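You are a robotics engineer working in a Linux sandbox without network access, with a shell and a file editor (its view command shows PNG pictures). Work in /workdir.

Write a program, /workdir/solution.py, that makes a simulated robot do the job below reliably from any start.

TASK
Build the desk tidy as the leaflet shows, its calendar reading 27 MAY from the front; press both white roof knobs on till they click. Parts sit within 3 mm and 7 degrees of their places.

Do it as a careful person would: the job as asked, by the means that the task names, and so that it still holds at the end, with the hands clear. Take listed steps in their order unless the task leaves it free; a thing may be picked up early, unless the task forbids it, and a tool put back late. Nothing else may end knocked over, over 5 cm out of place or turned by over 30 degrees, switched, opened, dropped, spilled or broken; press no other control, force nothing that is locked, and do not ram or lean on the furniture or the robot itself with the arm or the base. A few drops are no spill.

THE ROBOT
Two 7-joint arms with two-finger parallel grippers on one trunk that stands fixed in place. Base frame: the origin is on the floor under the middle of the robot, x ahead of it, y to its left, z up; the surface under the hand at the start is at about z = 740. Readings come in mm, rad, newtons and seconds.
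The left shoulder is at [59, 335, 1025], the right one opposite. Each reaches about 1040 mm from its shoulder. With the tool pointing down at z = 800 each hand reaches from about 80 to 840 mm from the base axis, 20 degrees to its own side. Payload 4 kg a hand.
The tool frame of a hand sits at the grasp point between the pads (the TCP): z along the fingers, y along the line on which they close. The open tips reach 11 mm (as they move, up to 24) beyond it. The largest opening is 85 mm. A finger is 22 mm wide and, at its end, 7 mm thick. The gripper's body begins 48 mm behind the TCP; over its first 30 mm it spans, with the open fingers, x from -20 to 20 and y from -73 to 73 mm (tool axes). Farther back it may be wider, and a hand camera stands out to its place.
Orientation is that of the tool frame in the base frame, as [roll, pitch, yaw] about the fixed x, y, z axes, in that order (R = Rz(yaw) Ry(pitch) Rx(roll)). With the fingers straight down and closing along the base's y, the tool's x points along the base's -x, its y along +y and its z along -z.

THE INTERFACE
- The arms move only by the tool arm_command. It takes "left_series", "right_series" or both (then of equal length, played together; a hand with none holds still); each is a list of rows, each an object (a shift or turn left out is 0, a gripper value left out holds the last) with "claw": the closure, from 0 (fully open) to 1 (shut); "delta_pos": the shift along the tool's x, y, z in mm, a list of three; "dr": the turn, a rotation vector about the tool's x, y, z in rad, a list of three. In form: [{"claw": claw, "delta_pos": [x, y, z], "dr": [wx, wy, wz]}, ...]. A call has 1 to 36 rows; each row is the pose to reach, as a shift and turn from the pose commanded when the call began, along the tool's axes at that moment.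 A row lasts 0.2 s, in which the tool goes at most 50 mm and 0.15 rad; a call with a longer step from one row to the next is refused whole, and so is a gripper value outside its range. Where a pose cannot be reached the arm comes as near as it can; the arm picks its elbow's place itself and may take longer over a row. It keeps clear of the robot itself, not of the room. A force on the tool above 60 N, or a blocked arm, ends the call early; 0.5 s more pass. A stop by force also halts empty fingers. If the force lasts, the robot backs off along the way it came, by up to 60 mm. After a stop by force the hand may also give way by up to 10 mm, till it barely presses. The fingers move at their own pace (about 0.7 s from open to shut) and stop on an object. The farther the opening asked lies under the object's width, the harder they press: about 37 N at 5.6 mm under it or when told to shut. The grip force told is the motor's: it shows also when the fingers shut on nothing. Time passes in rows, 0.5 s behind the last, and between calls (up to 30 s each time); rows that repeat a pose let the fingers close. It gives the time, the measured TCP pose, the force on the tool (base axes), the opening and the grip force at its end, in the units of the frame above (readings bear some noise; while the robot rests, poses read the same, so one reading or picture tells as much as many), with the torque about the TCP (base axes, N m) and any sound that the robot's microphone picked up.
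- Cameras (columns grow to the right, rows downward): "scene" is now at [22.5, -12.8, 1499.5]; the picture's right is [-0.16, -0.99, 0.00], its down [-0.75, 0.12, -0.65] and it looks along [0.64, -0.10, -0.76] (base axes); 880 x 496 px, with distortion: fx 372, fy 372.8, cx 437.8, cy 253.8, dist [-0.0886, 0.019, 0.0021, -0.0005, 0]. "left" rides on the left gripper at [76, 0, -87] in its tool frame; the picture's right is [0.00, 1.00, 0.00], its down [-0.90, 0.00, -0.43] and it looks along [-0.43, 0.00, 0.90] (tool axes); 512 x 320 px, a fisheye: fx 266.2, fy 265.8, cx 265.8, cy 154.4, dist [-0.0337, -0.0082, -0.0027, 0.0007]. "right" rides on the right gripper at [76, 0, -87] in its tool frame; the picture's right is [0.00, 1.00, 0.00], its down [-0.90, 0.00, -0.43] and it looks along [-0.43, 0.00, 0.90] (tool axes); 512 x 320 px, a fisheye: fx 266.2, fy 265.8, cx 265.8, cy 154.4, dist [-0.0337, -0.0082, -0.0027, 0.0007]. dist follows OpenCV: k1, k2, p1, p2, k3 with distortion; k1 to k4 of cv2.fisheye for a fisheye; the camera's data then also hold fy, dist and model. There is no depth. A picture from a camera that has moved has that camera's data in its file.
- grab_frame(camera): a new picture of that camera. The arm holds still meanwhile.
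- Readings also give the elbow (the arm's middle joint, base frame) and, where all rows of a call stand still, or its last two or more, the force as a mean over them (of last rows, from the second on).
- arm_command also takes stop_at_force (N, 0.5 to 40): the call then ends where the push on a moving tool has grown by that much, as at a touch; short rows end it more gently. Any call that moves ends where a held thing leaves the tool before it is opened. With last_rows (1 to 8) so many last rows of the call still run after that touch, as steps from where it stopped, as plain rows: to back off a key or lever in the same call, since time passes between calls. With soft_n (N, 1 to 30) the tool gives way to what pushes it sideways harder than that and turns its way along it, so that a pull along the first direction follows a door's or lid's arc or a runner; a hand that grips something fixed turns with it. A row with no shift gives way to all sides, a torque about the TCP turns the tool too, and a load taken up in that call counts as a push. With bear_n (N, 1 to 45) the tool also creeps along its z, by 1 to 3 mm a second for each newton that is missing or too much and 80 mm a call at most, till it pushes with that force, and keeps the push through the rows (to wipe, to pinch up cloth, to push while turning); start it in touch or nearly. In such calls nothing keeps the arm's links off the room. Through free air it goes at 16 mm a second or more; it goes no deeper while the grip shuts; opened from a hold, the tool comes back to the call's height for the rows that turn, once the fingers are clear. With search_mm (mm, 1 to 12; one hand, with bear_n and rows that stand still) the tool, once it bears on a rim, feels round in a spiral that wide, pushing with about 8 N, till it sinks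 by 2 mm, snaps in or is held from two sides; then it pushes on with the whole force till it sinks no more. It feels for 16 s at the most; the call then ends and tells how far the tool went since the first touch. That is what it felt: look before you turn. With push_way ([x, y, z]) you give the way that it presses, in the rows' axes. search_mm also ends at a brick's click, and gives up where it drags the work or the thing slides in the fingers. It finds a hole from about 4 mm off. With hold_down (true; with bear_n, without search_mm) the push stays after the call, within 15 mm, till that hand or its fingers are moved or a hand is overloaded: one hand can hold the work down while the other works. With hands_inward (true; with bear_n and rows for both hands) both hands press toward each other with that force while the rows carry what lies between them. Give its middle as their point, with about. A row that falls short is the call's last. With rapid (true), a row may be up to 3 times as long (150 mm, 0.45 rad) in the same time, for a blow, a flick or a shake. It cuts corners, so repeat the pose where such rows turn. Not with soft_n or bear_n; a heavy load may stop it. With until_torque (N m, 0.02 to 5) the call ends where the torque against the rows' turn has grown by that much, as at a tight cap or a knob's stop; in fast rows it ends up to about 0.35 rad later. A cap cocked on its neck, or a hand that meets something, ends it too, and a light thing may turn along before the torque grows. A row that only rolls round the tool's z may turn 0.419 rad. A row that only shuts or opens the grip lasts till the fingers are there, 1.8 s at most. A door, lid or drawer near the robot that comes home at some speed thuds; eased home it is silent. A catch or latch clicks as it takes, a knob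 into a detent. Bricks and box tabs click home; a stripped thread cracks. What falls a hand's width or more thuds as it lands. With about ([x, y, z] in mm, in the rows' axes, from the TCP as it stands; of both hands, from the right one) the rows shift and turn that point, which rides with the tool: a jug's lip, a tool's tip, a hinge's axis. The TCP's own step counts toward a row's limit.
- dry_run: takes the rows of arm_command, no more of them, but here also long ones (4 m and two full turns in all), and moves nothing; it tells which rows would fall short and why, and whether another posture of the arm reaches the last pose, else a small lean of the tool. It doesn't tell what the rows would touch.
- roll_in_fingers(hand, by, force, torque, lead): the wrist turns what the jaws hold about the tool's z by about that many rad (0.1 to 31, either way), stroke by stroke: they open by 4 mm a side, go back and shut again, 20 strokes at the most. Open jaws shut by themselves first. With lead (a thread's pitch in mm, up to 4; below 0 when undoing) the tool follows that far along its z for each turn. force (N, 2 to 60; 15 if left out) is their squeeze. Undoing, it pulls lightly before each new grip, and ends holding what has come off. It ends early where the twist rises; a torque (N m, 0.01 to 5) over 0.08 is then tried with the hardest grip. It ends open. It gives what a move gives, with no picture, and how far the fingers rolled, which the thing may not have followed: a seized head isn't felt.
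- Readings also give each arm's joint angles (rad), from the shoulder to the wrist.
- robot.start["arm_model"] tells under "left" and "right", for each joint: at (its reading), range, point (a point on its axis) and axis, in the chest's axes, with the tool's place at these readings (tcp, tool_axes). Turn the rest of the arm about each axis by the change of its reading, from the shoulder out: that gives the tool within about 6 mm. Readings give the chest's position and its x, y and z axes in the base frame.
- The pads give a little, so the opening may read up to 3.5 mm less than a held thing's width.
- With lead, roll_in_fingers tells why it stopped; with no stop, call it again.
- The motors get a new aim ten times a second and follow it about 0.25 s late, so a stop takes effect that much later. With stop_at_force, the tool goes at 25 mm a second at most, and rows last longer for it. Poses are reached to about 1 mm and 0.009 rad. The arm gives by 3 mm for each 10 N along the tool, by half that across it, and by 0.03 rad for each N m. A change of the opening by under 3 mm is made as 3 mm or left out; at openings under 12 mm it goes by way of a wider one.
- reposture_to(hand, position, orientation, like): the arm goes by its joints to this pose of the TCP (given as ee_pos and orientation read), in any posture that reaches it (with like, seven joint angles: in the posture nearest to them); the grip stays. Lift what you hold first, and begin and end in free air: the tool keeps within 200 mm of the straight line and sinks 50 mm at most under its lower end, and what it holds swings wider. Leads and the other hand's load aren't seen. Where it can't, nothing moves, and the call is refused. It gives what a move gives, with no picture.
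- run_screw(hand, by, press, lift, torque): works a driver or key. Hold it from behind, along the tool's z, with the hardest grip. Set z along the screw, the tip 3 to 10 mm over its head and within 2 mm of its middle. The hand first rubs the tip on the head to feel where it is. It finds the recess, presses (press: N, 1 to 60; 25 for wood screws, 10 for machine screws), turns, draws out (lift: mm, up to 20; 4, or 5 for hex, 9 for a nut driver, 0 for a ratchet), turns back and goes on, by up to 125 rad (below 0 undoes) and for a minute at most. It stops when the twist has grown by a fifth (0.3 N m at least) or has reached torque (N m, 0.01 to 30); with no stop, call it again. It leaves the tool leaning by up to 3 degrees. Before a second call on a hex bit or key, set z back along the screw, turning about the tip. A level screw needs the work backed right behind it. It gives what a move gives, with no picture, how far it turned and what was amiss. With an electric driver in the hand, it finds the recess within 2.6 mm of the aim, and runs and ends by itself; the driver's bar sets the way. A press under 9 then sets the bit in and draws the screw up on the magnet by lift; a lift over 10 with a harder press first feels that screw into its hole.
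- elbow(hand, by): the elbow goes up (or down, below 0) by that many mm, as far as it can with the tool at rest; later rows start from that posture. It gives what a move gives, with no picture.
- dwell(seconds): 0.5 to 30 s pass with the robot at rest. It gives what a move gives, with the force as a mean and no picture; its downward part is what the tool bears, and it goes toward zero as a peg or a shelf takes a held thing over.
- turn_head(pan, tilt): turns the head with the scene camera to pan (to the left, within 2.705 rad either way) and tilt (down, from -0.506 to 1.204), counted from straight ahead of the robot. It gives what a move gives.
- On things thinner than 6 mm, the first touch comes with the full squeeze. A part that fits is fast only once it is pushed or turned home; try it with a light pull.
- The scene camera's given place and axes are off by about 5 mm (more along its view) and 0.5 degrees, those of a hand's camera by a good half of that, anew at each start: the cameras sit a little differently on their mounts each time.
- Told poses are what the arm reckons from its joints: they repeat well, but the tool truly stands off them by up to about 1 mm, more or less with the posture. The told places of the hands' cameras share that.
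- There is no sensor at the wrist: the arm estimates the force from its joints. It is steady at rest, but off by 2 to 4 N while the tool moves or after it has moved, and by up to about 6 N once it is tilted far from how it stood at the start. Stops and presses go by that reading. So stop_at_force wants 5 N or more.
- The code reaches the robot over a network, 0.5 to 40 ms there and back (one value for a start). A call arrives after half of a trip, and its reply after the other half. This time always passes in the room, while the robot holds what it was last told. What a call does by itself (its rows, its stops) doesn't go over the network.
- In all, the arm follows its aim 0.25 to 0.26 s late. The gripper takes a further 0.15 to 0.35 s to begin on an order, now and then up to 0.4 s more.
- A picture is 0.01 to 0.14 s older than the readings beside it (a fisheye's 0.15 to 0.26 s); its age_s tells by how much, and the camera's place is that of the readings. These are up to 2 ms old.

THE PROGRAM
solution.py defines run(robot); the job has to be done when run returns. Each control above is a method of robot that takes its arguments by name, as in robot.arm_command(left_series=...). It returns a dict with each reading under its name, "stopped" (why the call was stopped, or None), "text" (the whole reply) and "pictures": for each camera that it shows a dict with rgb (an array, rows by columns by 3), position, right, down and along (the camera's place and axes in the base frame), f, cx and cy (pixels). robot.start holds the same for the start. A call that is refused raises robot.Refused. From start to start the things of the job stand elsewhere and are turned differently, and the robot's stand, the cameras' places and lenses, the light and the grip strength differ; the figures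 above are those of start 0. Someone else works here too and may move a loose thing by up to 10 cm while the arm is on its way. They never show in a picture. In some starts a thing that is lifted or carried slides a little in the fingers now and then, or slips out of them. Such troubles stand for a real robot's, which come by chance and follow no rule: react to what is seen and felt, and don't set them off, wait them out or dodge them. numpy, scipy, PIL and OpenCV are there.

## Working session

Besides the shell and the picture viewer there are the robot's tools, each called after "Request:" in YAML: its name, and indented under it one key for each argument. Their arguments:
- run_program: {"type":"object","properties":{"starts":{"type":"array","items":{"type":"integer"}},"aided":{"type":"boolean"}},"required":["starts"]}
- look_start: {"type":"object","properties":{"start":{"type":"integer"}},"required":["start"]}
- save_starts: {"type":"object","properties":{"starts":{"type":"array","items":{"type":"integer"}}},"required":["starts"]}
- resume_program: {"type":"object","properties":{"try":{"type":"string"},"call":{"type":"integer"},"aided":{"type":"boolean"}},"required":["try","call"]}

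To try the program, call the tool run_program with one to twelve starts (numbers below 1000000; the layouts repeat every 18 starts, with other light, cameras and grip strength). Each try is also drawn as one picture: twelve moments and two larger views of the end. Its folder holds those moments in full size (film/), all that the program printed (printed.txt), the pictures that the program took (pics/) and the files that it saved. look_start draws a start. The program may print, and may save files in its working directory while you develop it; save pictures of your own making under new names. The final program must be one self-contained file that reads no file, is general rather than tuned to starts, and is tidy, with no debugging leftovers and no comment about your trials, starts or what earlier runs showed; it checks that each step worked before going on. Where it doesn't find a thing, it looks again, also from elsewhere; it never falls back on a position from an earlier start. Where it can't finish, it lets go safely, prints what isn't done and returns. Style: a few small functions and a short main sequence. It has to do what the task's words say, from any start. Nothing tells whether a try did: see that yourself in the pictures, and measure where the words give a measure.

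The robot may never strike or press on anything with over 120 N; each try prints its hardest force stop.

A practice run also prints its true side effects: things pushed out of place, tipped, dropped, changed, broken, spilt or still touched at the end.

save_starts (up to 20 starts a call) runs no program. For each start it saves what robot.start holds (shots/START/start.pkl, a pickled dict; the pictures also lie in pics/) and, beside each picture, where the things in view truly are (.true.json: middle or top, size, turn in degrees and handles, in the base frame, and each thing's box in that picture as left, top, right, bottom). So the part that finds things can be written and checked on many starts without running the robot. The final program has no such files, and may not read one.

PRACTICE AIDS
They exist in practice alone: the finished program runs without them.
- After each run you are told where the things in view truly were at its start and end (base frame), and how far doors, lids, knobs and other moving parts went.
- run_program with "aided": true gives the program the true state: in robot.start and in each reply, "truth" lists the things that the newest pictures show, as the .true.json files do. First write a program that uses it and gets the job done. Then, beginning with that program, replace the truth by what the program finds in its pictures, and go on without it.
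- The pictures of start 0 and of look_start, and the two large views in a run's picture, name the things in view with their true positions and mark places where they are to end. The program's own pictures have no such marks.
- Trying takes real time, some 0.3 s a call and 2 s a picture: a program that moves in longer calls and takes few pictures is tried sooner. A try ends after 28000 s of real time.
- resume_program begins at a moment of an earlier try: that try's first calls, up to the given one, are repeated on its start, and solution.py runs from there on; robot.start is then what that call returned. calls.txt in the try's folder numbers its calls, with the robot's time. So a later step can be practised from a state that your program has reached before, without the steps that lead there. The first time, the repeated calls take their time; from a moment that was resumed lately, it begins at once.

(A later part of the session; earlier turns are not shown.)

```bash
cd /workdir/dev; ls -la . src; wc -l src/*.py; cat src/00_head.py src/10_shape.py src/15_kit.py
```

```text
.:
total 1372
drwxr-xr-x 3 agent agent    4096 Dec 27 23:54 .
drwxr-xr-x 7 agent agent    4096 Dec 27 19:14 ..
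-rw-r--r-- 1 agent agent     800 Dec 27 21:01 a1.py
-rwxr-xr-x 1 agent agent     118 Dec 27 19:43 build.sh
-rw-r--r-- 1 agent agent     295 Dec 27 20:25 ed.py
-rw-r--r-- 1 agent agent 1161860 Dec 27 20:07 faces.pkl
-rw-r--r-- 1 agent agent    1390 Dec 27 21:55 hues.py
-rwxr-xr-x 1 agent agent     279 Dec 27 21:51 lg.sh
-rw-r--r-- 1 agent agent    4937 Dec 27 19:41 lib0.py
-rw-r--r-- 1 agent agent       0 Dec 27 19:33 log.txt
-rw-r--r-- 1 agent agent    3338 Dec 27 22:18 mock.py
-rw-r--r-- 1 agent agent     837 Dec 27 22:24 resume.py
-rw-r--r-- 1 agent agent    3484 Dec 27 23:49 rp.py
-rw-r--r-- 1 agent agent    1409 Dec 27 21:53 slides.py
-rw-r--r-- 1 agent agent   93734 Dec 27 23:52 sol.py
drwxr-xr-x 2 agent agent    4096 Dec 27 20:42 src
-rw-r--r-- 1 agent agent    1175 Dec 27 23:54 stats.py
-rw-r--r-- 1 agent agent     495 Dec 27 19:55 t1.py
-rw-r--r-- 1 agent agent    1628 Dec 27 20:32 t10.py
-rw-r--r-- 1 agent agent     952 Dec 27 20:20 t11.py
-rw-r--r-- 1 agent agent     626 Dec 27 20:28 t12.py
-rw-r--r-- 1 agent agent     541 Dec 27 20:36 t13.py
-rw-r--r-- 1 agent agent     981 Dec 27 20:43 t14.py
-rw-r--r-- 1 agent agent     317 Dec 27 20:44 t15.py
-rw-r--r-- 1 agent agent    1281 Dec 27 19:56 t2.py
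-rw-r--r-- 1 agent agent    2270 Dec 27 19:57 t3.py
-rw-r--r-- 1 agent agent    1400 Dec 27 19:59 t4.py
-rw-r--r-- 1 agent agent    3229 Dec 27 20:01 t5.py
-rw-r--r-- 1 agent agent    1903 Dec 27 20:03 t6.py
-rw-r--r-- 1 agent agent    1875 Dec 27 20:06 t7.py
-rw-r--r-- 1 agent agent    1581 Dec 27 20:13 t8.py
-rw-r--r-- 1 agent agent     709 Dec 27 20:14 t9.py
-rw-r--r-- 1 agent agent    3447 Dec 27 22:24 tail.py
-rw-r--r-- 1 agent agent    4230 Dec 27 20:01 tv.py
-rw-r--r-- 1 agent agent    1038 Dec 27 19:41 util.py
-rw-r--r-- 1 agent agent    4734 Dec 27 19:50 x1.py

src:
total 120
drwxr-xr-x 2 agent agent  4096 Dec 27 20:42 .
drwxr-xr-x 3 agent agent  4096 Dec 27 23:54 ..
-rw-r--r-- 1 agent agent  2509 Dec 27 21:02 00_head.py
-rw-r--r-- 1 agent agent  9211 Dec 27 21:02 10_shape.py
-rw-r--r-- 1 agent agent  3199 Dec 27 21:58 15_kit.py
-rw-r--r-- 1 agent agent  8741 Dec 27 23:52 17_parts.py
-rw-r--r-- 1 agent agent 15545 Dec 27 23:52 20_vision.py
-rw-r--r-- 1 agent agent  7013 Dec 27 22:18 30_arm.py
-rw-r--r-- 1 agent agent  8370 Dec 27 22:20 40_desk.py
-rw-r--r-- 1 agent agent 12349 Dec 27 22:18 50_find.py
-rw-r--r-- 1 agent agent 12122 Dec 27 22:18 60_plan.py
-rw-r--r-- 1 agent agent 14675 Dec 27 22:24 70_job.py
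   99 src/00_head.py
  190 src/10_shape.py
   59 src/15_kit.py
  139 src/17_parts.py
  286 src/20_vision.py
  135 src/30_arm.py
  158 src/40_desk.py
  248 src/50_find.py
  189 src/60_plan.py
  338 src/70_job.py
 1841 total
"""Builds the slot-together desk tidy and sets its calendar to 27 MAY.

Every part has a model made of boxes. The head camera finds the parts roughly, the hand
cameras fit the models' edges to a fraction of a millimetre, and each part is then picked,
measured in the fingers, lowered into its place and checked there.
Lengths are in mm, angles in rad, and poses are 4 x 4 matrices in the robot's base frame.
"""
import copy
import itertools
from collections import namedtuple
from functools import cached_property, lru_cache

import cv2
import numpy as np
from scipy import ndimage
from scipy.spatial import ConvexHull
from scipy.spatial.transform import Rotation

X, Y, Z = AXES = np.eye(3)
DEG = np.pi / 180
HANDS = ("left", "right")


def NOTE(*words):
    pass


class Trouble(Exception):
    """The job cannot go on."""


class Mishap(Trouble):
    """A step went wrong in a way that another go may mend."""


# ---------------------------------------------------------------- poses

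def unit(v):
    return np.asarray(v, float) / np.linalg.norm(v)


def pose(at=(0, 0, 0), turn=(0, 0, 0)):
    """Pose from a place and a rotation vector or matrix."""
    T = np.eye(4)
    T[:3, :3] = turn if np.ndim(turn) == 2 else Rotation.from_rotvec(turn).as_matrix()
    T[:3, 3] = at
    return T


def spin(axis, angle):
    return pose(turn=np.asarray(axis, float) * angle)


def aimed(at, z, y):
    """Pose with the given z axis and its y axis as near to y as can be."""
    z = unit(z)
    y = unit(y - z * np.dot(y, z))
    return pose(at, np.c_[np.cross(y, z), y, z])


def inv(T):
    return pose(-T[:3, :3].T @ T[:3, 3], T[:3, :3].T)


def put(T, points):
    return np.asarray(points, float) @ T[:3, :3].T + T[:3, 3]


def twist(T):
    """Shift and rotation vector of a pose."""
    return np.r_[T[:3, 3], Rotation.from_matrix(T[:3, :3]).as_rotvec()]


def apart(A, B):
    """Distance and angle between two poses."""
    d = twist(inv(A) @ B)
    return np.linalg.norm(d[:3]), np.linalg.norm(d[3:])


def between(A, B, count):
    """So many even steps from pose A, the last one being B."""
    d = twist(inv(A) @ B)
    return [A @ pose(d[:3] * k / count, d[3:] * k / count) for k in range(1, count + 1)]


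def raised(T, by):
    return pose(Z * by) @ T


def turned(T, angle, about=(0, 0, 0)):
    """The pose turned about the upright through one of its own points."""
    at = put(T, about)
    return pose(at, Z * angle) @ pose(-at) @ T


def heading(T):
    return np.arctan2(T[1, 0], T[0, 0])


# ---------------------------------------------------------------- shapes

def depth_in(boxes, points):
    """How deep each point lies in the deepest of the boxes (below 0: how far outside)."""
    p = points[..., None, :]
    return np.minimum(p - boxes[:, 0::2], boxes[:, 1::2] - p).min(-1).max(-1)


def ticks(lo, hi, step, rim=0.0):
    rim = min(rim, (hi - lo) / 4)
    n = max(2, round((hi - lo - 2 * rim) / step))
    return lo + rim + (np.arange(n) + 0.5) * (hi - lo - 2 * rim) / n


def box_lines(box, step, rim=None):
    """The twelve edges of a box, each as (points, axis); without a rim the points reach the corners."""
    span = np.reshape(box, (3, 2))
    for k in range(3):
        i, j, (lo, hi) = (k + 1) % 3, (k + 2) % 3, span[k]
        t = np.linspace(lo, hi, int((hi - lo) / step) + 2) if rim is None else ticks(lo, hi, step, rim)
        for u, v in itertools.product(span[i], span[j]):
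            yield u * AXES[i] + v * AXES[j] + t[:, None] * AXES[k], k


def ring(centre, axis, radius, count=12):
    """Points on a circle with the directions there, as (n, 6)."""
    a = np.linspace(0, 2 * np.pi, count, endpoint=False)[:, None]
    u, v, _ = aimed(centre, axis, [0.3, 0.5, 0.1])[:3, :3].T
    return np.c_[centre + radius * (u * np.cos(a) + v * np.sin(a)), v * np.cos(a) - u * np.sin(a)]


class Shape:
    """Boxes (x0, x1, y0, y1, z0, z1, colour) less cuts, with points on their edges and faces.

    Blunt boxes stand for round things: they hide and block, and their edges are given as curves.
    """

    def __init__(self, boxes, cuts=(), blunt=(), curves=(), step=3.0):
        self.colours = [b[6] for b in [*boxes, *blunt]]
        self.boxes = np.array([b[:6] for b in [*boxes, *blunt]], float)
        self.sharp, self.cuts = self.boxes[:len(boxes)], np.array(cuts, float).reshape(-1, 6)
        self.curves, self.step = curves, step
        self.lo, self.hi = self.boxes[:, 0::2].min(0), self.boxes[:, 1::2].max(0)
        self.middle, self.size = (self.lo + self.hi) / 2, self.hi - self.lo
        self.corners = np.array(list(itertools.product(*zip(self.lo, self.hi))))
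        self.box_corners = np.array([c for box in self.boxes for c in itertools.product(*box.reshape(3, 2))])

    def holds(self, points):
        inside = depth_in(self.boxes, points) > 0
        return inside & (depth_in(self.cuts, points) < 0) if len(self.cuts) else inside

    @cached_property
    def frame(self):
        """Points all along the boxes' edges, for clearances."""
        steps = np.clip((self.boxes[:, 1::2] - self.boxes[:, 0::2]).min(1) / 3, 4, 40)
        return np.vstack([p for box, step in zip(self.boxes, steps) for p, _ in box_lines(box, step)])

    @cached_property
    def edges(self):
        """Points on the sharp edges with the directions there, as (n, 6)."""
        rims = [np.clip(cut.reshape(3, 2), box[0::2, None], box[1::2, None]) for cut in self.cuts for box in self.sharp]
        found = [np.zeros((0, 6)), *self.curves]
        for box in [*self.sharp, *(r for r in rims if np.ptp(r, axis=1).all())]:
            for p, k in box_lines(box, self.step, 1.5):
                a, b = 0.1 * AXES[k - 1], 0.1 * AXES[k - 2]
                p = p[self.holds(p[:, None] + [a + b, a - b, b - a, -a - b]).sum(1) % 2 == 1]
                found.append(np.c_[p, np.tile(AXES[k], (len(p), 1))])
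        return np.unique(np.vstack(found).round(3), axis=0)

    def outline(self, eye):
        return self.edges

    @cached_property
    def faces(self):
        """Points on the broad faces with their normals, as (n, 6), and their colours."""
        found, colours = [], []
        for (box, colour), k, side in itertools.product(zip(self.boxes, self.colours), range(3), (0, 1)):
            span, normal = box.reshape(3, 2), AXES[k] * (2 * side - 1)
            p = np.array(list(itertools.product(*([span[k, side]] if i == k else ticks(*span[i], 2 * self.step, 1)
                                                  for i in range(3)))))
            broad = colour is not None and np.delete(np.ptp(span, axis=1), k).min() > 7
            p = p[self.holds(p - 0.1 * normal) & ~self.holds(p + 0.1 * normal) & broad]
            found.append(np.c_[p, np.tile(normal, (len(p), 1))])
            colours += [colour] * len(p)
        return np.vstack(found), np.array(colours)

    @cached_property
    def rests(self):
        """The poses in which the shape lies firmly on the plane z = 0 with its middle over the origin."""
        hull, found = ConvexHull(self.frame), []
        mass = np.average(self.boxes.reshape(-1, 3, 2).mean(2), 0, np.ptp(self.boxes.reshape(-1, 3, 2), axis=2).prod(1))
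        for plane in np.unique(hull.equations.round(6), axis=0):
            T = pose(-Z * plane[3]) @ inv(aimed([0, 0, 0], -plane[:3], Y if abs(plane[1]) < 0.9 else Z))
            T = raised(T, -put(T, self.frame)[:, 2].min())
            points, centre = put(T, self.frame), put(T, mass)
            foot = ConvexHull(points[points[:, 2] < 0.05, :2], qhull_options="QJ").equations
            if (foot @ [*centre[:2], 1]).max() < -0.2 * centre[2]:
                found.append(pose(-put(T, self.middle) * [1, 1, 0]) @ T)
        return sorted(found, key=lambda T: -T[2, 2])


class Ball(Shape):
    """A ball round the origin, whose outline depends on where it is seen from."""

    def __init__(self, radius, foot, colour):
        r = radius * 0.55
        super().__init__([], blunt=[(-r, r, -r, r, -r, r, colour)], step=1.5)
        self.radius, self.lo[2] = radius, -foot
        self.corners = np.array(list(itertools.product((-radius, radius), (-radius, radius), (-foot, radius))))
        self.size, self.rests = np.ptp(self.corners, axis=0), [pose(Z * foot)]

    def outline(self, eye):
        k = (self.radius / np.linalg.norm(eye)) ** 2
        return ring(k * eye, eye, self.radius * np.sqrt(1 - k), 40)


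class Body:
    """A shape at a pose. With a parent, it moves with that body."""

    def __init__(self, shape, local=None, parent=None):
        self.shape, self.local, self.parent = shape, local, parent

    @property
    def T(self):
        return self.parent.T @ self.local if self.parent else self.local

    @T.setter
    def T(self, T):
        self.local = inv(self.parent.T) @ T if self.parent else T

    @property
    def middle(self):
        return put(self.T, self.shape.middle)

    def hides(self, points, eye):
        """Which points this body hides from the eye."""
        back = inv(self.T)
        p = put(back, points)
        d = put(back, eye) - p
        d[np.abs(d) < 1e-9] = 1e-9
        a = (self.shape.boxes[:, 0::2] + 0.05 - p[:, None]) / d[:, None]
        b = (self.shape.boxes[:, 1::2] - 0.05 - p[:, None]) / d[:, None]
        enter, leave = np.minimum(a, b).max(-1), np.maximum(a, b).min(-1)
        return ((enter < leave) & (leave > 0) & (enter < 1)).any(1)

    def exposure(self, eyes, others):
        """How much of this body's faces shows from each eye, as a share of the most that does."""
        faces = self.shape.faces[0][::1 + len(self.shape.faces[0]) // 200]
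        points, normals = put(self.T, faces[:, :3]), faces[:, 3:] @ self.T[:3, :3].T
        near = [self, *(other for other in others if self.clearance([other], 150) < 150)]
        areas = np.array([np.maximum(normals @ unit(eye - self.middle), 0)
                          @ ~np.any([body.hides(points, eye) for body in near], axis=0) for eye in eyes])
        return areas / max(areas.max(), 1e-9)

    def clearance(self, others, enough=25.0):
        """The least distance to the other bodies, up to enough; below 0 they overlap."""
        least, back = enough, inv(self.T)
        for other in others:
            T = back @ other.T
            corners = put(T, other.shape.corners)
            if np.maximum(corners.min(0) - self.shape.hi, self.shape.lo - corners.max(0)).max() < least:
                for shape, p in (self.shape, put(T, other.shape.frame)), (other.shape, put(inv(T), self.shape.frame)):
                    p = p[((p > shape.lo - least) & (p < shape.hi + least)).all(1)]
                    least = min(least, -depth_in(shape.boxes, p).max(initial=-least))
        return least


def both(box):
    """A box and its mirror image in x."""
    return [box, (-box[1], -box[0], *box[2:])]


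def tip_reach(width):
    """How far the finger tips stand beyond the TCP at an opening."""
    return 24.3 - 57.15 * (1 - np.cos(np.arcsin((width / 2 - 5.5) / 57.15)))


@lru_cache
def gripper(width, grown=0):
    """The fingers with their links, the hand, the cameras and the wrist, in the tool frame."""
    w, tip = width / 2, tip_reach(width)
    finger = [(11, w, w + 7, tip - 37, tip), (11, w, w + 14.5, tip - 43, tip - 7),
              (15, w, w + 27, tip - 52, tip - 44), (20, min(w, 8), min(w + 45, 73), -80, tip - 52)]
    boxes = [(-x - grown, x + grown, *sorted((s * y0, s * (y1 + grown))), z0, z1 + grown, None)
             for x, y0, y1, z0, z1 in finger for s in (-1, 1)]
    hand = [(-20, 20, -40, 40, -80, -48, None), (-46, 46, -50, 50, -355, -80, None),
            (50, 100, -22, 22, -115, -68, None), (0, 90, -50, 50, -205, -140, None)]
    return Shape([], blunt=boxes + hand[:2 if grown else 4])


# ---------------------------------------------------------------- the kit
# A part's frame lies as in the finished tidy: x to the right seen from the front, y to the back, z up.

def gap(u):
    return u - 3.25, u + 3.25


def tall_wall(side):
    """The ledge is on the face that looks to the middle of the tidy."""
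    ledge = (*sorted((-3 * side, -8.5 * side)), -38, 21.5, 0, 26, "wood")
    return Shape([(-3, 3, -38, 38, 0, 84, "purple"), (-3, 3, -15, 9, -8, 0, "purple"), ledge],
                 [(-4, 4, *gap(-25), 45, 85), (-4, 4, *gap(25), -1, 35)], [(-2.3, 2.3, -11.3, -6.7, 84, 100, "wood")])


def flower():
    hearts = [put(spin(Y, k * np.pi / 3), 10 * Z) + 24 * Z for k in range(6)]
    petals = np.vstack([ring(heart, Y, 6.7, 18) for heart in hearts])
    outer = (np.linalg.norm(petals[:, None, :3] - hearts, axis=2).min(1) > 6.6) & (petals[:, 2] > 12.5)
    face = np.vstack([petals[outer & (np.linalg.norm(petals[:, :3] - 24 * Z, axis=1) > 10)], ring(24 * Z, Y, 5.3)])
    return Shape([(-13, 13, -3, 3, 0, 7.5, "orange"), (-9, 9, -3, 3, -6, 0, "orange")], (),
                 [(-6, 6, -3, 3, 7.5, 37, "orange"), (-15.2, 15.2, -3, 3, 16, 32, "orange")],
                 [face + [0, y, 0, 0, 0, 0] for y in (-3, 3)])


def bar(colour):
    return Shape([(-36, 36, -6, 6, -6, 6, colour)])


def cube(colour):
    return Shape([(-18, 18, -18, 18, -18, 18, colour)])


BASE = Shape([(-130, 130, -46, 46, -13, 0, "wood")],
             [*both((*gap(40.5), -16.3, 8.2, -9, 1)), *both((*gap(108.5), -16.3, 8.2, -9, 1)),
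              *both((42.3, 72.8, *gap(24), -9, 1))])
BACK_WALL = Shape([(-123.5, 123.5, -3, 3, 0, 70, "wood"), *both((42.5, 72.5, -3, 3, -8, 0, "wood"))],
                  [c for x, z in ((40.5, 35), (74.5, 52), (108.5, 35)) for c in both((*gap(x), -4, 4, z, 71))])
END_WALL = Shape([(-3, 3, -38, 38, 0, 70, "teal"), (-3, 3, -15, 9, -8, 0, "teal")],
                 [(-4, 4, *gap(-25), 45, 71), (-4, 4, *gap(25), -1, 35)])
DIVIDER = Shape([(-3, 3, -38, 38, 0, 70, "yellow")], [(-4, 4, *gap(y), -1, 52) for y in (-25, 25)])
FRONT_PANEL = Shape([(-43, 43, -3, 3, 45, 70, "pink"), (-36.7, 43, -3, 3, 0, 45, "pink")],
                    [(*gap(28), -4, 4, -1, 45), (*gap(-6), -4, 4, 52, 71)])
DRAWER = Shape([(-31.5, 31.5, -28.5, -24.6, 0, 24, "pink"), (-31.5, 31.5, 25, 28.5, 0, 24, "wood"),
                *both((28, 31.5, -24.6, 25, 0, 24, "wood")), (-28, 28, -24.6, 25, 0, 3.8, "wood")],
               blunt=[(-6, 6, -39.5, -28.5, 6, 18, None)])
SHELF = Shape([(-37, 37, -29.5, 29.5, 0, 6, "wood"), (-25, 25, 8.5, 14.4, 6, 34, "wood")])
ROOF = Shape([(-52, 52, -29, 29, 0, 6, "wood")], [(-9.2, 9.2, *gap(0), -1, 7)],
             curves=[ring([x, 0, 6], Z, 2.7, 8) for x in (-40.5, 40.5)])
KNOB = Ball(7.5, 6.5, "white")

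TABLE_TOP = 740.0
TABLE = Shape([(-400, 400, -605, 605, -25, 0, "table")], step=25)
WALLS = Shape([(400, 900, -1100, 1100, -100, 1200, None), (-900, 900, -1100, -605, -100, 1200, None)])
LEAFLET = Shape([(0, 2, -215, 215, 0, 308, "paper")], step=12)
MAT = Shape([(-131, 131, -135, 135, 0, 6, "dark")], step=8)
STAND = Shape([(-126, 126, -28, 28, -12, 0, "dark")], step=8)
RACK = Shape([(-136, 136, -126, 48, -12, 0, "dark")], step=8)
```

```bash
cd /workdir/dev; cat src/17_parts.py src/20_vision.py
```

```text
# Printed marks as bitmaps: digits of 16 x 24 dots a mm apart, words of 48 x 12 dots 2/3 mm apart.
MARKS = {
    "0": "01800ff01ff83ffc7c3c781e781ef81ef81ef81ef81ff81ff81ff81ff81ff81ef81ef81e783e7c3c3ffc3ff80ff003c0",
    "1": "01c007e00fe03fe07fe073e001e001e001e001e001e001e001e001e001e001e003e003e003f03ffe7fff7fff7fff7fff",
    "2": "000007f01ffc3ffe7c3e781e301f001e001e003e007e00fc01f803f007e00fc01f803f007e00ff00ffffffffffffffff",
    "3": "03c01ff83ffc7ffe7c3e781e001e001e003e00fc03f803f803fc007e003f001f301f781ff83f7fff7ffe3ffc1ff80000",
    "4": "00000078007c00fc01fc03fc03fc077c0e3c0e3c1c3c3c3c783c703cf03cf87effffffffffff00fe007e003e003e003c",
    "6": "00000ff01ff83ffc7c3c781c7800f000f000f3f0fff8fffcfc3ef81ef81ef01ff01ff81e781e7c3e3ffc1ffc0ff00180",
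    "7": "ffffffffffffffff001f003e003c007c00f800f001f001e003e003c007c007c007800f800f800f800f800f800f800f80",
    "8": "07e01ff83ffc7c3e781e781e781e781e3c3c3ffc0ff00ff03ffc7c3e781ef81ff81ff81ff81f781e7c3e3ffc1ff807e0",
    "MAY": "00000020000001e1c070030001e3e0ff9f8003fff1ff3f8003fffffe3f0003fffffe3f00"
           "03fffffe3e0003ffffff3c0001ffffff3c0001ffff9e3c0001ff7f0c3c00001c0e000800",
    "JUNE": "07800ce0c7fc07cc1cf0effc03dc1cf8ef1801dc1cf8ef0001dc1cfcef0001dc1cffeffc"
            "01dc1cffeffc01dc1ce7ef00018c1ce7ef003f8f38e3ef803f87f8c3effe1e03e001c7fc",
    "JULY": "00c003c0081001ff07e01c3801ff07f01ef001ff87f00ff001ff87f007e001ff87f007c0"
            "01ff87f803c001ff8ff803c007fffffe03c00ff7fffe07c00fe3fffe07c00fc1f8f86180"}


def printed(text, depth, normal, up=Z):
    """A printed face: its pose on the part and its marks at two dots a mm."""
    rows, scale = (24, 2) if len(text) == 1 else (12, 4 / 3)
    dots = np.unpackbits(np.frombuffer(bytes.fromhex(MARKS[text]), np.uint8)).reshape(rows, -1)
    marks = np.pad(cv2.resize(dots.astype(np.float32), None, fx=scale, fy=scale), 3)
    return aimed(depth * normal, normal, up), cv2.GaussianBlur(marks, (0, 0), 1)


Grip = namedtuple("Grip", "T width cost")


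def grips(at, across, width, tilts=(0, 15, 30, 42), up=Z, play=11.0, cost=0.0):
    """Grips in a part's frame that close along across and reach down to at, leaning by each tilt either way."""
    found = []
    for tilt in sorted({side * t * DEG for t in tilts for side in (1, -1)}):
        back, rise = put(spin(across, tilt), up), 11 * np.sin(tilt)
        tips = at + abs(rise) * up - np.clip(rise, -play, play) * np.cross(across, up)
        found += [Grip(aimed(tips + back * tip_reach(width), -back, flip * across), width, cost + tilt ** 2)
                  for flip in (1, -1)]
    return found


@lru_cache
def spare_grips(shape):
    """Grips across a shape from each of its six sides: in the middle and near the ends, deep and less deep."""
    solid = Shape([(*box, None) for box, colour in zip(shape.boxes, shape.colours) if colour])
    found = []
    for up, across in itertools.product([*AXES, *-AXES], AXES):
        if abs(up @ across) > 0.5:
            continue
        side = np.cross(across, up)
        s, a, h = (solid.frame @ np.c_[side, across, up]).T
        end = np.ptp(s) / 2 - 12
        for off in (0, -end, end) if end > 15 else (0,):
            at = (s.min() + s.max()) / 2 + off
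            near, deepest = abs(s - at) < 11, h.min() + 1.5
            for height in {max(h[near].max() - depth, deepest) for depth in (17, 33 * (len(shape.boxes) > 1) or 17)}:
                span = a[near & (h > height + 1)]
                if np.ptp(span) < 80:
                    tips = side * at + up * height + across * (span.min() + span.max()) / 2
                    found += grips(tips, across, np.ptp(span), (0, 20, 35, 45, 55), up, max(end + 4 - abs(off), 3),
                                   0.5 + abs(off) / 30 + np.ptp(span) / 80)
    return found


ONE_WAY = [np.eye(4)]
TWO_WAYS = [np.eye(4), spin(Z, np.pi)]
CUBE_WAYS = [pose(turn=R.round()) for R in Rotation.create_group("O").as_matrix()]
BAR_WAYS = [S for S in CUBE_WAYS if S[0, 0]]


class Part(Body):
    """A piece of the kit, and how it goes into the tidy.

    place is its pose there, same lists the turns of it that are as good, and holds the grips to set it with.
    way lists the poses, from its place, that it is led through; at the last one it is let go. With a push,
    it is then pushed home at that height. It is lined up with the part named in on, or else with the base.
    """

    def __init__(self, name, shape, place, holds, same=ONE_WAY, way=ONE_WAY, push=None, on=None, prints=()):
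        super().__init__(shape)
        self.name, self.place, self.same, self.way, self.push, self.on = name, place, same, way, push, on
        self.holds = [hold._replace(T=S @ hold.T) for S in (same if len(same) > 2 else ONE_WAY) for hold in holds]
        self.prints, self.placed, self.home, self.origin, self.lost_at = prints, False, None, None, None

    @property
    def grips(self):
        return self.holds + (spare_grips(self.shape) if len(self.shape.sharp) else [])

    @property
    def racked(self):
        """Whether it stands in the holder that it came in."""
        return self.home is not None and np.dot(apart(self.T, self.home), [1, 70]) < 30


def rolled(x, z, angle, edge):
    """A shift, and a roll about the bottom edge at x = edge that lifts the other one."""
    return pose([x + edge, 0, z], Y * angle * DEG * np.sign(edge)) @ pose(-X * edge)


def kit():
    """The parts in the order of the leaflet."""
    sides = {"left": -1, "right": 1}
    cube_hold = grips(Z * 2, Y, 36, (0, 15))
    return [
        Part("back wall", BACK_WALL, pose(24 * Y), [g for x in (0, -57, 57) for g in grips([x, 0, 54], Y, 6, (0, 15, 30, 40, 50), cost=abs(x) / 30)],
             TWO_WAYS),
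        *(Part(f"{n} tall wall", tall_wall(s), pose([40.5 * s, -1, 0]), grips(64 * Z, X, 6)) for n, s in sides.items()),
        *(Part(f"{n} end wall", END_WALL, pose([108.5 * s, -1, 0]), grips(52 * Z, X, 6)) for n, s in sides.items()),
        *(Part(f"{n} front panel", FRONT_PANEL, pose([80.5 * s, -26, 0], Z * np.pi * (s < 0)),
               grips([-6, 0, 52], Y, 6, (0, 15)) + grips([-6, 0, 58], Y, 6, (0, 15, 30), cost=1)) for n, s in sides.items()),
        *(Part(f"{n} divider", DIVIDER, pose([74.5 * s, -1, 0]),
               grips(53 * Z, X, 6) + grips(58 * Z, X, 6, cost=1), TWO_WAYS) for n, s in sides.items()),
        Part("drawer", DRAWER, pose(-8.5 * Y), grips([0, -17.5, 4], X, 63, (15, 25, 35), play=0), push=1.5,
             way=[pose(-28 * Y) @ W for W in (rolled(2, 28, 7, -31.5), rolled(2, 22, 7, -31.5), rolled(-0.8, 22, 7, -31.5),
                                              pose([-0.8, 0, 22]), pose([0, 0, 15]), pose())]),
        Part("shelf", SHELF, pose([0, -9, 26]), grips([0, 11.45, 19], Y, 5.9, (0,)),
             way=[pose([0, -6, 0])], push=1.5),
        Part("green bar", bar("green"), pose([0, -6.5, 38]), grips(Z * -4, Y, 12, (0, 15)), BAR_WAYS, [pose(-21 * Y)], 5.5, "shelf"),
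        Part("blue bar", bar("blue"), pose([0, -18.5, 38]), grips(Z * -0.3, Y, 12, (0, 15)), BAR_WAYS, [pose(-12.5 * Y)], 5.5, "shelf"),
        Part("white bar", bar("white"), pose([0, -30.5, 38]), grips(Z * 1.5, Y, 12, (0,)), way=[pose([0, -1.2, 5])],
             push=5.5, on="shelf", prints=[printed("MAY", 6, -Y), printed("JUNE", 6, Z, Y), printed("JULY", 6, Y)]),
        Part("pink cube", cube("pink"), pose([-18.5, -19, 62]), cube_hold, on="shelf", way=[pose([4, -1, 50]), pose([4, -1, 4]), pose([-0.3, -1, 4]), pose([-0.3, -1, 0])],
             prints=[printed("2", 18, -Y), printed("0", 18, Z, Y), printed("1", 18, -X), printed("3", 18, X),
                     printed("4", 18, Y)]),
        Part("cream cube", cube("cream"), pose([18.5, -19, 62]), cube_hold, on="shelf", way=[pose([0, -1, 0])],
             prints=[printed("7", 18, -Y), printed("6", 18, Z, Y), printed("0", 18, -X), printed("1", 18, X),
                     printed("2", 18, Y), printed("8", 18, -Z, -Y)]),
        Part("roof", ROOF, pose([0, -10, 84]), grips(Z * -1, Y, 58, (0, 15, 30)), TWO_WAYS),
        *(Part(f"{n} knob", KNOB, pose([40.5 * s, -10, 96.5]), grips(-4.5 * Z, Y, 15),
               [spin(Z, a * DEG) for a in range(0, 360, 30)], on=f"{n} tall wall") for n, s in sides.items()),
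        Part("flower", flower(), pose([0, -10, 90]), grips(20 * Z, Y, 6), TWO_WAYS, on="roof")]


# How the flat parts come packed in their rack.
RACKED = {"left end wall": pose([-110, 0, 0]), "left divider": pose([-66, 0, -8]), "left tall wall": pose([-22, 0, 0]),
          "right end wall": pose([22, 0, 0]), "right divider": pose([66, 0, -8]), "right tall wall": pose([110, 0, 0]),
          "left front panel": pose([-79.2, -92, -8], Z * np.pi), "right front panel": pose([20.9, -92, -8]),
          "flower": pose([105, -92, 0])}


# ---------------------------------------------------------------- seeing

# Each colour as log(r / g) and log(b / g) off grey, and its least and greatest brightness over the table's.
COLOURS = {"table": (-0.13, 0.09, 0.3, 9), "blue": (-0.42, 0.38, 0, 9), "green": (-0.34, -0.38, 0, 9),
           "teal": (-0.76, -0.06, 0, 9), "pink": (0.43, 0.15, 0, 9), "purple": (0.25, 0.5, 0, 9),
           "wood": (0.15, -0.29, 0, 9), "cream": (0.08, -0.2, 0, 9), "yellow": (0.18, -0.75, 0, 9),
           "orange": (0.5, -0.55, 0, 9), "white": (0, -0.02, 0, 9), "paper": (0.02, -0.05, 0.55, 9),
           "dark": (-0.02, 0.03, 0, 0.85)}


class Camera(Body):
    """What a camera's views share: the small error of its mount, and how it shows grey and the table."""

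    def __init__(self):
        super().__init__(None, np.eye(4))
        self.grey, self.bright = None, None


def picture_pose(picture):
    u, _, vt = np.linalg.svd(np.c_[picture["right"], picture["down"], picture["along"]])
    return pose(picture["position"], u @ vt)


class View:
    """A picture with the camera's pose and lens, and the robot's hands and their loads that stand in it."""

    def __init__(self, picture, told, camera, hands=(), loads=()):
        self.told, self.camera, self.hands, self.loads = told, camera, hands, loads
        self.focal = np.array([picture["f"], picture.get("fy", picture["f"])])
        self.centre = np.array([picture["cx"], picture["cy"]])
        self.dist = np.asarray(picture.get("dist", np.zeros(5)), float)
        self.fisheye = picture.get("model") == "fisheye"
        self.rgb = cv2.GaussianBlur(picture["rgb"].astype(np.float32), (0, 0), 0.6)
        self.logs, self.maps = np.log(self.rgb + 4), {}
        if camera.grey is None:
            self.balance()

    @property
    def T(self):
        return self.told @ self.camera.T

    @property
    def eye(self):
        return self.T[:3, 3]

    def seen_from(self, frame):
        """The same view with all poses given in another frame, for looking at the hands' loads."""
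        view = copy.copy(self)
        view.told, view.loads = inv(frame) @ self.told, ()
        view.hands = [Body(hand.shape, inv(frame) @ hand.T) for hand in self.hands]
        return view

    def lens(self, q):
        """Pixels of points in the camera's own frame."""
        xy, z, k = q[..., :2], q[..., 2:], self.dist
        if self.fisheye:
            r = np.linalg.norm(xy, axis=-1, keepdims=True) + 1e-9
            t = np.minimum(np.arctan2(r, z), 1.4)
            xy = xy / r * t * np.polyval([*k[3::-1], 1], t * t)
        else:
            xy = np.clip(xy / np.maximum(z, 1e-3), -2, 2)
            r2 = (xy ** 2).sum(-1, keepdims=True)
            xy = xy * (np.polyval([k[4], k[1], k[0], 1], r2) + 2 * xy @ k[[3, 2], None]) + r2 * k[[3, 2]]
        return xy * self.focal + self.centre

    def pixels(self, points):
        return self.lens(put(inv(self.T), points))

    def slope(self, points):
        """Pixels per mm along the base's axes, as (n, 2, 3)."""
        uv = self.pixels(points[..., None, :] + np.r_[AXES, -AXES] / 2)
        return np.swapaxes(uv[..., :3, :] - uv[..., 3:, :], -1, -2)

    def sees(self, points, bodies=()):
        uv = self.pixels(points)
        ok = (uv > 4).all(1) & (uv < np.array(self.rgb.shape[1::-1]) - 5).all(1)
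        if self.fisheye:
            ok &= np.linalg.norm(uv - self.centre, axis=1) < 245
        for body in [*self.hands, *self.loads, *bodies]:
            ok[ok] = ~body.hides(points[ok], self.eye)
        return ok

    def sample(self, uv, image=None):
        return cv2.remap(self.rgb if image is None else image, np.ascontiguousarray(uv, np.float32), None,
                         cv2.INTER_LINEAR, borderMode=cv2.BORDER_REPLICATE)

    def balance(self):
        """Learns the camera's colour cast from the bluer half of the table's middle."""
        spots = np.mgrid[340:700:10, -250:300:10, TABLE_TOP:TABLE_TOP + 1].reshape(3, -1).T
        logs = self.sample(self.pixels(spots[self.sees(spots)])[None], self.logs)[0]
        blue = logs[:, 2] - logs[:, 0]
        table = np.median(logs[blue >= np.percentile(blue, 60)], axis=0)
        self.camera.grey, self.camera.bright = table[[0, 2]] - table[1] - [-0.15, 0.11], table.mean()

    def likeness(self, colour):
        """For each pixel, how well it shows the colour, from 0 to 1."""
        if colour not in self.maps:
            *hue, least, most = COLOURS[colour]
            tint = np.insert(hue + self.camera.grey, 1, 0)
            darkest, top = self.logs[..., [tint.argmin()]], np.log(max(np.percentile(self.rgb, 99.8), 230) + 4)
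            top = top if colour in ("wood", "cream") else np.inf
            hue, seen = (logs[..., [0, 2]] - logs[..., [1]] - self.camera.grey
                         for logs in (np.minimum(darkest + tint - tint.min(), top), self.logs))
            size = np.linalg.norm(hue, axis=-1, keepdims=True) + 1e-6
            depth = np.clip((seen * hue).sum(-1, keepdims=True) / size ** 2, 0.7, 1.4)
            like = np.exp(-((seen - depth * hue) ** 2 / (0.085 + 0.1 * size) ** 2).sum(-1))
            like *= np.clip((top - darkest[..., 0]) / 0.06, 0, 1)
            light = np.exp(self.logs.mean(-1) - self.camera.bright)
            like *= (light > least) & (light < most)
            if colour == "white":
                around = cv2.medianBlur(self.rgb[..., 0].astype(np.uint8), 91 if self.fisheye else 21)
                like *= np.clip((self.logs[..., 0] - np.log(around + 4.0) - 0.03) / 0.12, 0, 1)
            self.maps[colour] = like.astype(np.float32)
        return self.maps[colour]

    def grain(self, blur):
        """Edge strength and direction about each pixel, as a vector at twice the edge's angle."""
        if blur not in self.maps:
            gx, gy = (cv2.Sobel(self.rgb, cv2.CV_32F, i, 1 - i) / 4 for i in (1, 0))
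            twice = np.dstack([(gy * gy - gx * gx).sum(-1), -2 * (gx * gy).sum(-1)])
            floor = (10 + 0.1 * self.rgb.mean(-1, keepdims=True)) ** 2
            twice /= np.linalg.norm(twice, axis=-1, keepdims=True) + floor
            self.maps[blur] = cv2.GaussianBlur(twice, (0, 0), blur)
        return self.maps[blur]

    def edge_points(self, body, bodies):
        """The body's edge points that are in sight, in its own frame."""
        edges = body.shape.outline(put(inv(body.T), self.eye))
        return edges[self.sees(put(body.T, edges[:, :3]), bodies)]

    def face_points(self, body, bodies):
        """The body's surface points that face the camera in plain sight, and their colours."""
        faces, colours = body.shape.faces
        points, normals = put(body.T, faces[:, :3]), faces[:, 3:] @ body.T[:3, :3].T
        ok = ((self.eye - points) * normals).sum(1) > 0.3 * np.linalg.norm(self.eye - points, axis=1)
        ok[ok] = self.sees(points[ok], bodies)
        return points[ok], colours[ok]

    def traces(self, T, edges):
        """Edge points in the base frame, with their slopes and their directions in the picture."""
        points = put(T, edges[:, :3])
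        slope = self.slope(points)
        tangent = np.einsum("nij,nj->ni", slope, edges[:, 3:] @ T[:3, :3].T)
        return points, slope, tangent / (np.linalg.norm(tangent, axis=1, keepdims=True) + 1e-9)

    def nearest_edges(self, uv, tangent, reach):
        """Offsets across each edge point to the likeliest picture edge, and their strength (0 to 1)."""
        t = np.arange(-reach - 1.5, reach + 1.6, 0.5)
        line = uv[:, None] + t[:, None] * (tangent[:, ::-1] * [-1, 1])[:, None]
        profile = sum(self.sample(line + s * tangent[:, None]) for s in (-1.5, -0.5, 0.5, 1.5)) / 4
        step = np.linalg.norm(profile[:, 3:] - profile[:, :-3], axis=2)
        t = t[1:-2] + 0.25
        a, b, c = step[:, :-2], step[:, 1:-1], step[:, 2:]
        floor = 4 + 0.04 * profile.mean((1, 2))[:, None]
        strength = np.where((b > a) & (b >= c) & (b > floor), b / (b + 3 * floor), 0)
        best = (strength * np.exp(-(t[1:-1] / reach) ** 2)).argmax(1)
        a, b, c, strength = (v[np.arange(len(uv)), best] for v in (a, b, c, strength))
        return t[1:-1][best] + 0.25 * (a - c) / np.minimum(a - 2 * b + c, -1e-6), strength


def motion_terms(across, points, T):
    """Pixels per shift and turn of the frame T, along its own axes."""
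    g = across @ T[:3, :3]
    return np.c_[g, np.cross(put(inv(T), points), g)]


def fit(views, bodies, free, others=(), reaches=(5, 4, 3, 2, 1.5, 1.5)):
    """Moves bodies and camera mounts till the models' edges lie on those in the pictures.

    free maps each of them to its leeway (three shifts, three turns); others only hide things.
    Returns for each body the share of its edge points in sight that lie on a picture edge.
    """
    index = {thing: slice(6 * i, 6 * i + 6) for i, thing in enumerate(free)}
    first = {thing: thing.local for thing in free}
    prior = 1 / np.concatenate([np.broadcast_to(s, 6) for s in free.values()]) ** 2
    for k, reach in enumerate(reaches):
        if k % 3 == 0:
            shown = {(v, b): v.edge_points(b, [*bodies, *others]) for v in views for b in bodies}
        A, y, strengths, agree = [np.zeros((0, len(prior)))], [[]], [[]], {b: [[]] for b in bodies}
        for (view, body), edges in shown.items():
            if len(edges):
                points, slope, tangent = view.traces(body.T, edges)
                offset, strength = view.nearest_edges(view.pixels(points), tangent, reach)
                across = np.einsum("ni,nij->nj", tangent[:, ::-1] * [-1, 1], slope)
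                rows = np.zeros((len(points), len(prior)))
                for thing in {body, body.parent} & set(free):
                    rows[:, index[thing]] = motion_terms(across, points, thing.T)
                if view.camera in free:
                    rows[:, index[view.camera]] = -motion_terms(across, points, view.T)
                A.append(rows), y.append(offset), strengths.append(strength)
                agree[body].append((strength > 0) & (np.abs(offset) < 0.8))
        A, y, strengths = np.vstack(A), np.concatenate(y), np.concatenate(strengths)
        drift = np.concatenate([twist(inv(first[thing]) @ thing.local) for thing in free])
        step = np.zeros(len(prior))
        for scale in (reach, reach / 2, reach / 4, reach / 4):
            w = 4 * strengths / (1 + ((y - A @ step) / scale) ** 2) ** 2
            step = np.linalg.solve(A.T * w @ A + np.diag(prior), A.T @ (w * y) - prior * drift)
        for thing, i in index.items():
            thing.local = thing.local @ pose(step[i][:3], step[i][3:])
    return [np.concatenate(agree[b]).sum() / max(len(np.concatenate(agree[b])), 12) for b in bodies]


def match(view, bodies, shifts=np.zeros((1, 3)), others=(), blur=1.0):
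    """How well the bodies, shifted by each of the shifts, agree with the picture's colours and edges."""
    def under(points, slope, image):
        return view.sample(view.pixels(points)[:, None] + np.swapaxes(slope @ shifts.T, 1, 2), image)

    hues, lines = [np.zeros((2, len(shifts)))], [np.zeros((4, len(shifts)))]
    for body in bodies:
        points, colours = view.face_points(body, [*bodies, *others])
        for colour in set(colours):
            some = points[colours == colour][::1 + len(points) // 100]
            hues.append(under(some, view.slope(some), view.likeness(colour)))
        edges = view.edge_points(body, [*bodies, *others])
        if len(edges):
            points, slope, t = view.traces(body.T, edges[::1 + len(edges) // 120])
            twice = np.c_[t[:, 0] ** 2 - t[:, 1] ** 2, 2 * t[:, 0] * t[:, 1]]
            lines.append(np.maximum(np.einsum("nsk,nk->ns", under(points, slope, view.grain(blur)), twice), 0))
    return np.vstack(hues).mean(0) * np.vstack(lines).mean(0)


def search(view, bodies, starts, span, others=()):
    """Slides the first body, with its children, about each start pose; gives (score, pose), best first."""
    root, kept, found = bodies[0], bodies[0].local, []
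    size = max(2 * np.linalg.norm(starts[0][:3, 3] - view.eye) / view.focal[0], span / 8)
    n = int(span / size + 0.01)
    shifts = size * np.mgrid[-n:n + 1, -n:n + 1, 0:1].reshape(3, -1).T
    for T in starts:
        root.T = T
        scores = match(view, bodies, shifts, others, blur=1.0 if span < 8 * size else 2.0)
        found.append((scores.max(), pose(shifts[scores.argmax()]) @ T))
    root.local = kept
    return sorted(found, key=lambda f: -f[0])


def blobs(view, shape, rest, table, known):
    """The likeliest places on the table, by colour, for a shape that stands as in rest at any heading."""
    like = np.max([view.likeness(c) for c in set(shape.colours) - {None}], axis=0)
    for body in known:
        rim = np.array([-1, 1]) * (4 if view.fisheye or body.shape is not LEAFLET else 15)
        for box in body.shape.boxes:
            corners = put(body.T, list(itertools.product(*box.reshape(3, 2) + rim)))
            cv2.fillConvexPoly(like, cv2.convexHull(view.pixels(corners).round().astype(np.int32)), 0)
    cell, corners = 3, put(rest, shape.corners)
    level = corners[:, 2].mean()
    grid = np.moveaxis(np.mgrid[-400:400:cell, -600:600:cell, 0:1][..., 0], 0, -1) + [*table.T[:2, 3], level]
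    behind = view.eye + (grid - view.eye) * (view.eye[2] - TABLE_TOP) / (view.eye[2] - level)
    seen = view.sees(grid.reshape(-1, 3)).reshape(grid.shape[:2])
    seen &= (np.abs(put(inv(table.T), behind)[..., :2]) < TABLE.hi[:2] - 12).all(-1)
    flat, best = view.sample(view.pixels(grid), like) * seen, -np.inf
    slant = np.average(grid, (0, 1), flat + 1e-9 * seen + 1e-15) - view.eye
    for turn in np.arange(0, np.pi, np.pi / 18):
        p = put(spin(Z, turn), corners - corners.mean(0))
        p = (p - p[:, 2:] * np.clip(slant / slant[2], -1.5, 1.5))[:, 1::-1] / cell
        half = int(np.abs(p).max()) + 5
        inner = np.zeros((2 * half + 1, 2 * half + 1))
        cv2.fillConvexPoly(inner, cv2.convexHull((p + half).round().astype(np.int32)), 1)
        rim = cv2.dilate(inner, np.ones((7, 7))) - inner
        best = np.maximum(best, cv2.filter2D(flat, -1, inner / inner.sum() - 0.7 * rim / rim.sum()))
    peaks = np.argwhere((best == cv2.dilate(best, np.ones((13, 13)))) & (best > 0.02))
    return [grid[i, j] for i, j in sorted(peaks, key=lambda p: -best[p[0], p[1]])]


def hue_share(views, body, others):
    """How well the body's faces show their colours in the views, from 0 to 1."""
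    found = [np.zeros(2)]
    for view in views:
        points, colours = view.face_points(body, [body, *others])
        found += [view.sample(view.pixels(points[colours == c])[None], view.likeness(c))[0] for c in set(colours)]
    return np.concatenate(found).mean()


def legibility(views, body, prints, others):
    """How well the marks on the body's faces agree with the prints, each (pose of the face, bitmap)."""
    total = 0.0
    for view, (face, marks) in itertools.product(views, prints):
        T, (h, w) = body.T @ face, marks.shape
        facing = T[:3, 2] @ unit(view.eye - T[:3, 3])
        row, column = np.mgrid[:h, :w]
        points = put(T, np.dstack([column - (w - 1) / 2, (h - 1) / 2 - row, 0 * row]) / 2)
        if facing > 0.3 and view.sees(points[::h - 1, ::w - 1].reshape(-1, 3), others).all():
            ink = cv2.morphologyEx(view.sample(view.pixels(points), view.logs).mean(-1), cv2.MORPH_BLACKHAT, np.ones((15, 15)))
            total += facing * (cv2.matchTemplate(ink, marks[2:-2, 2:-2], cv2.TM_CCOEFF_NORMED).max() ** 3 - 0.3)
    return total
```

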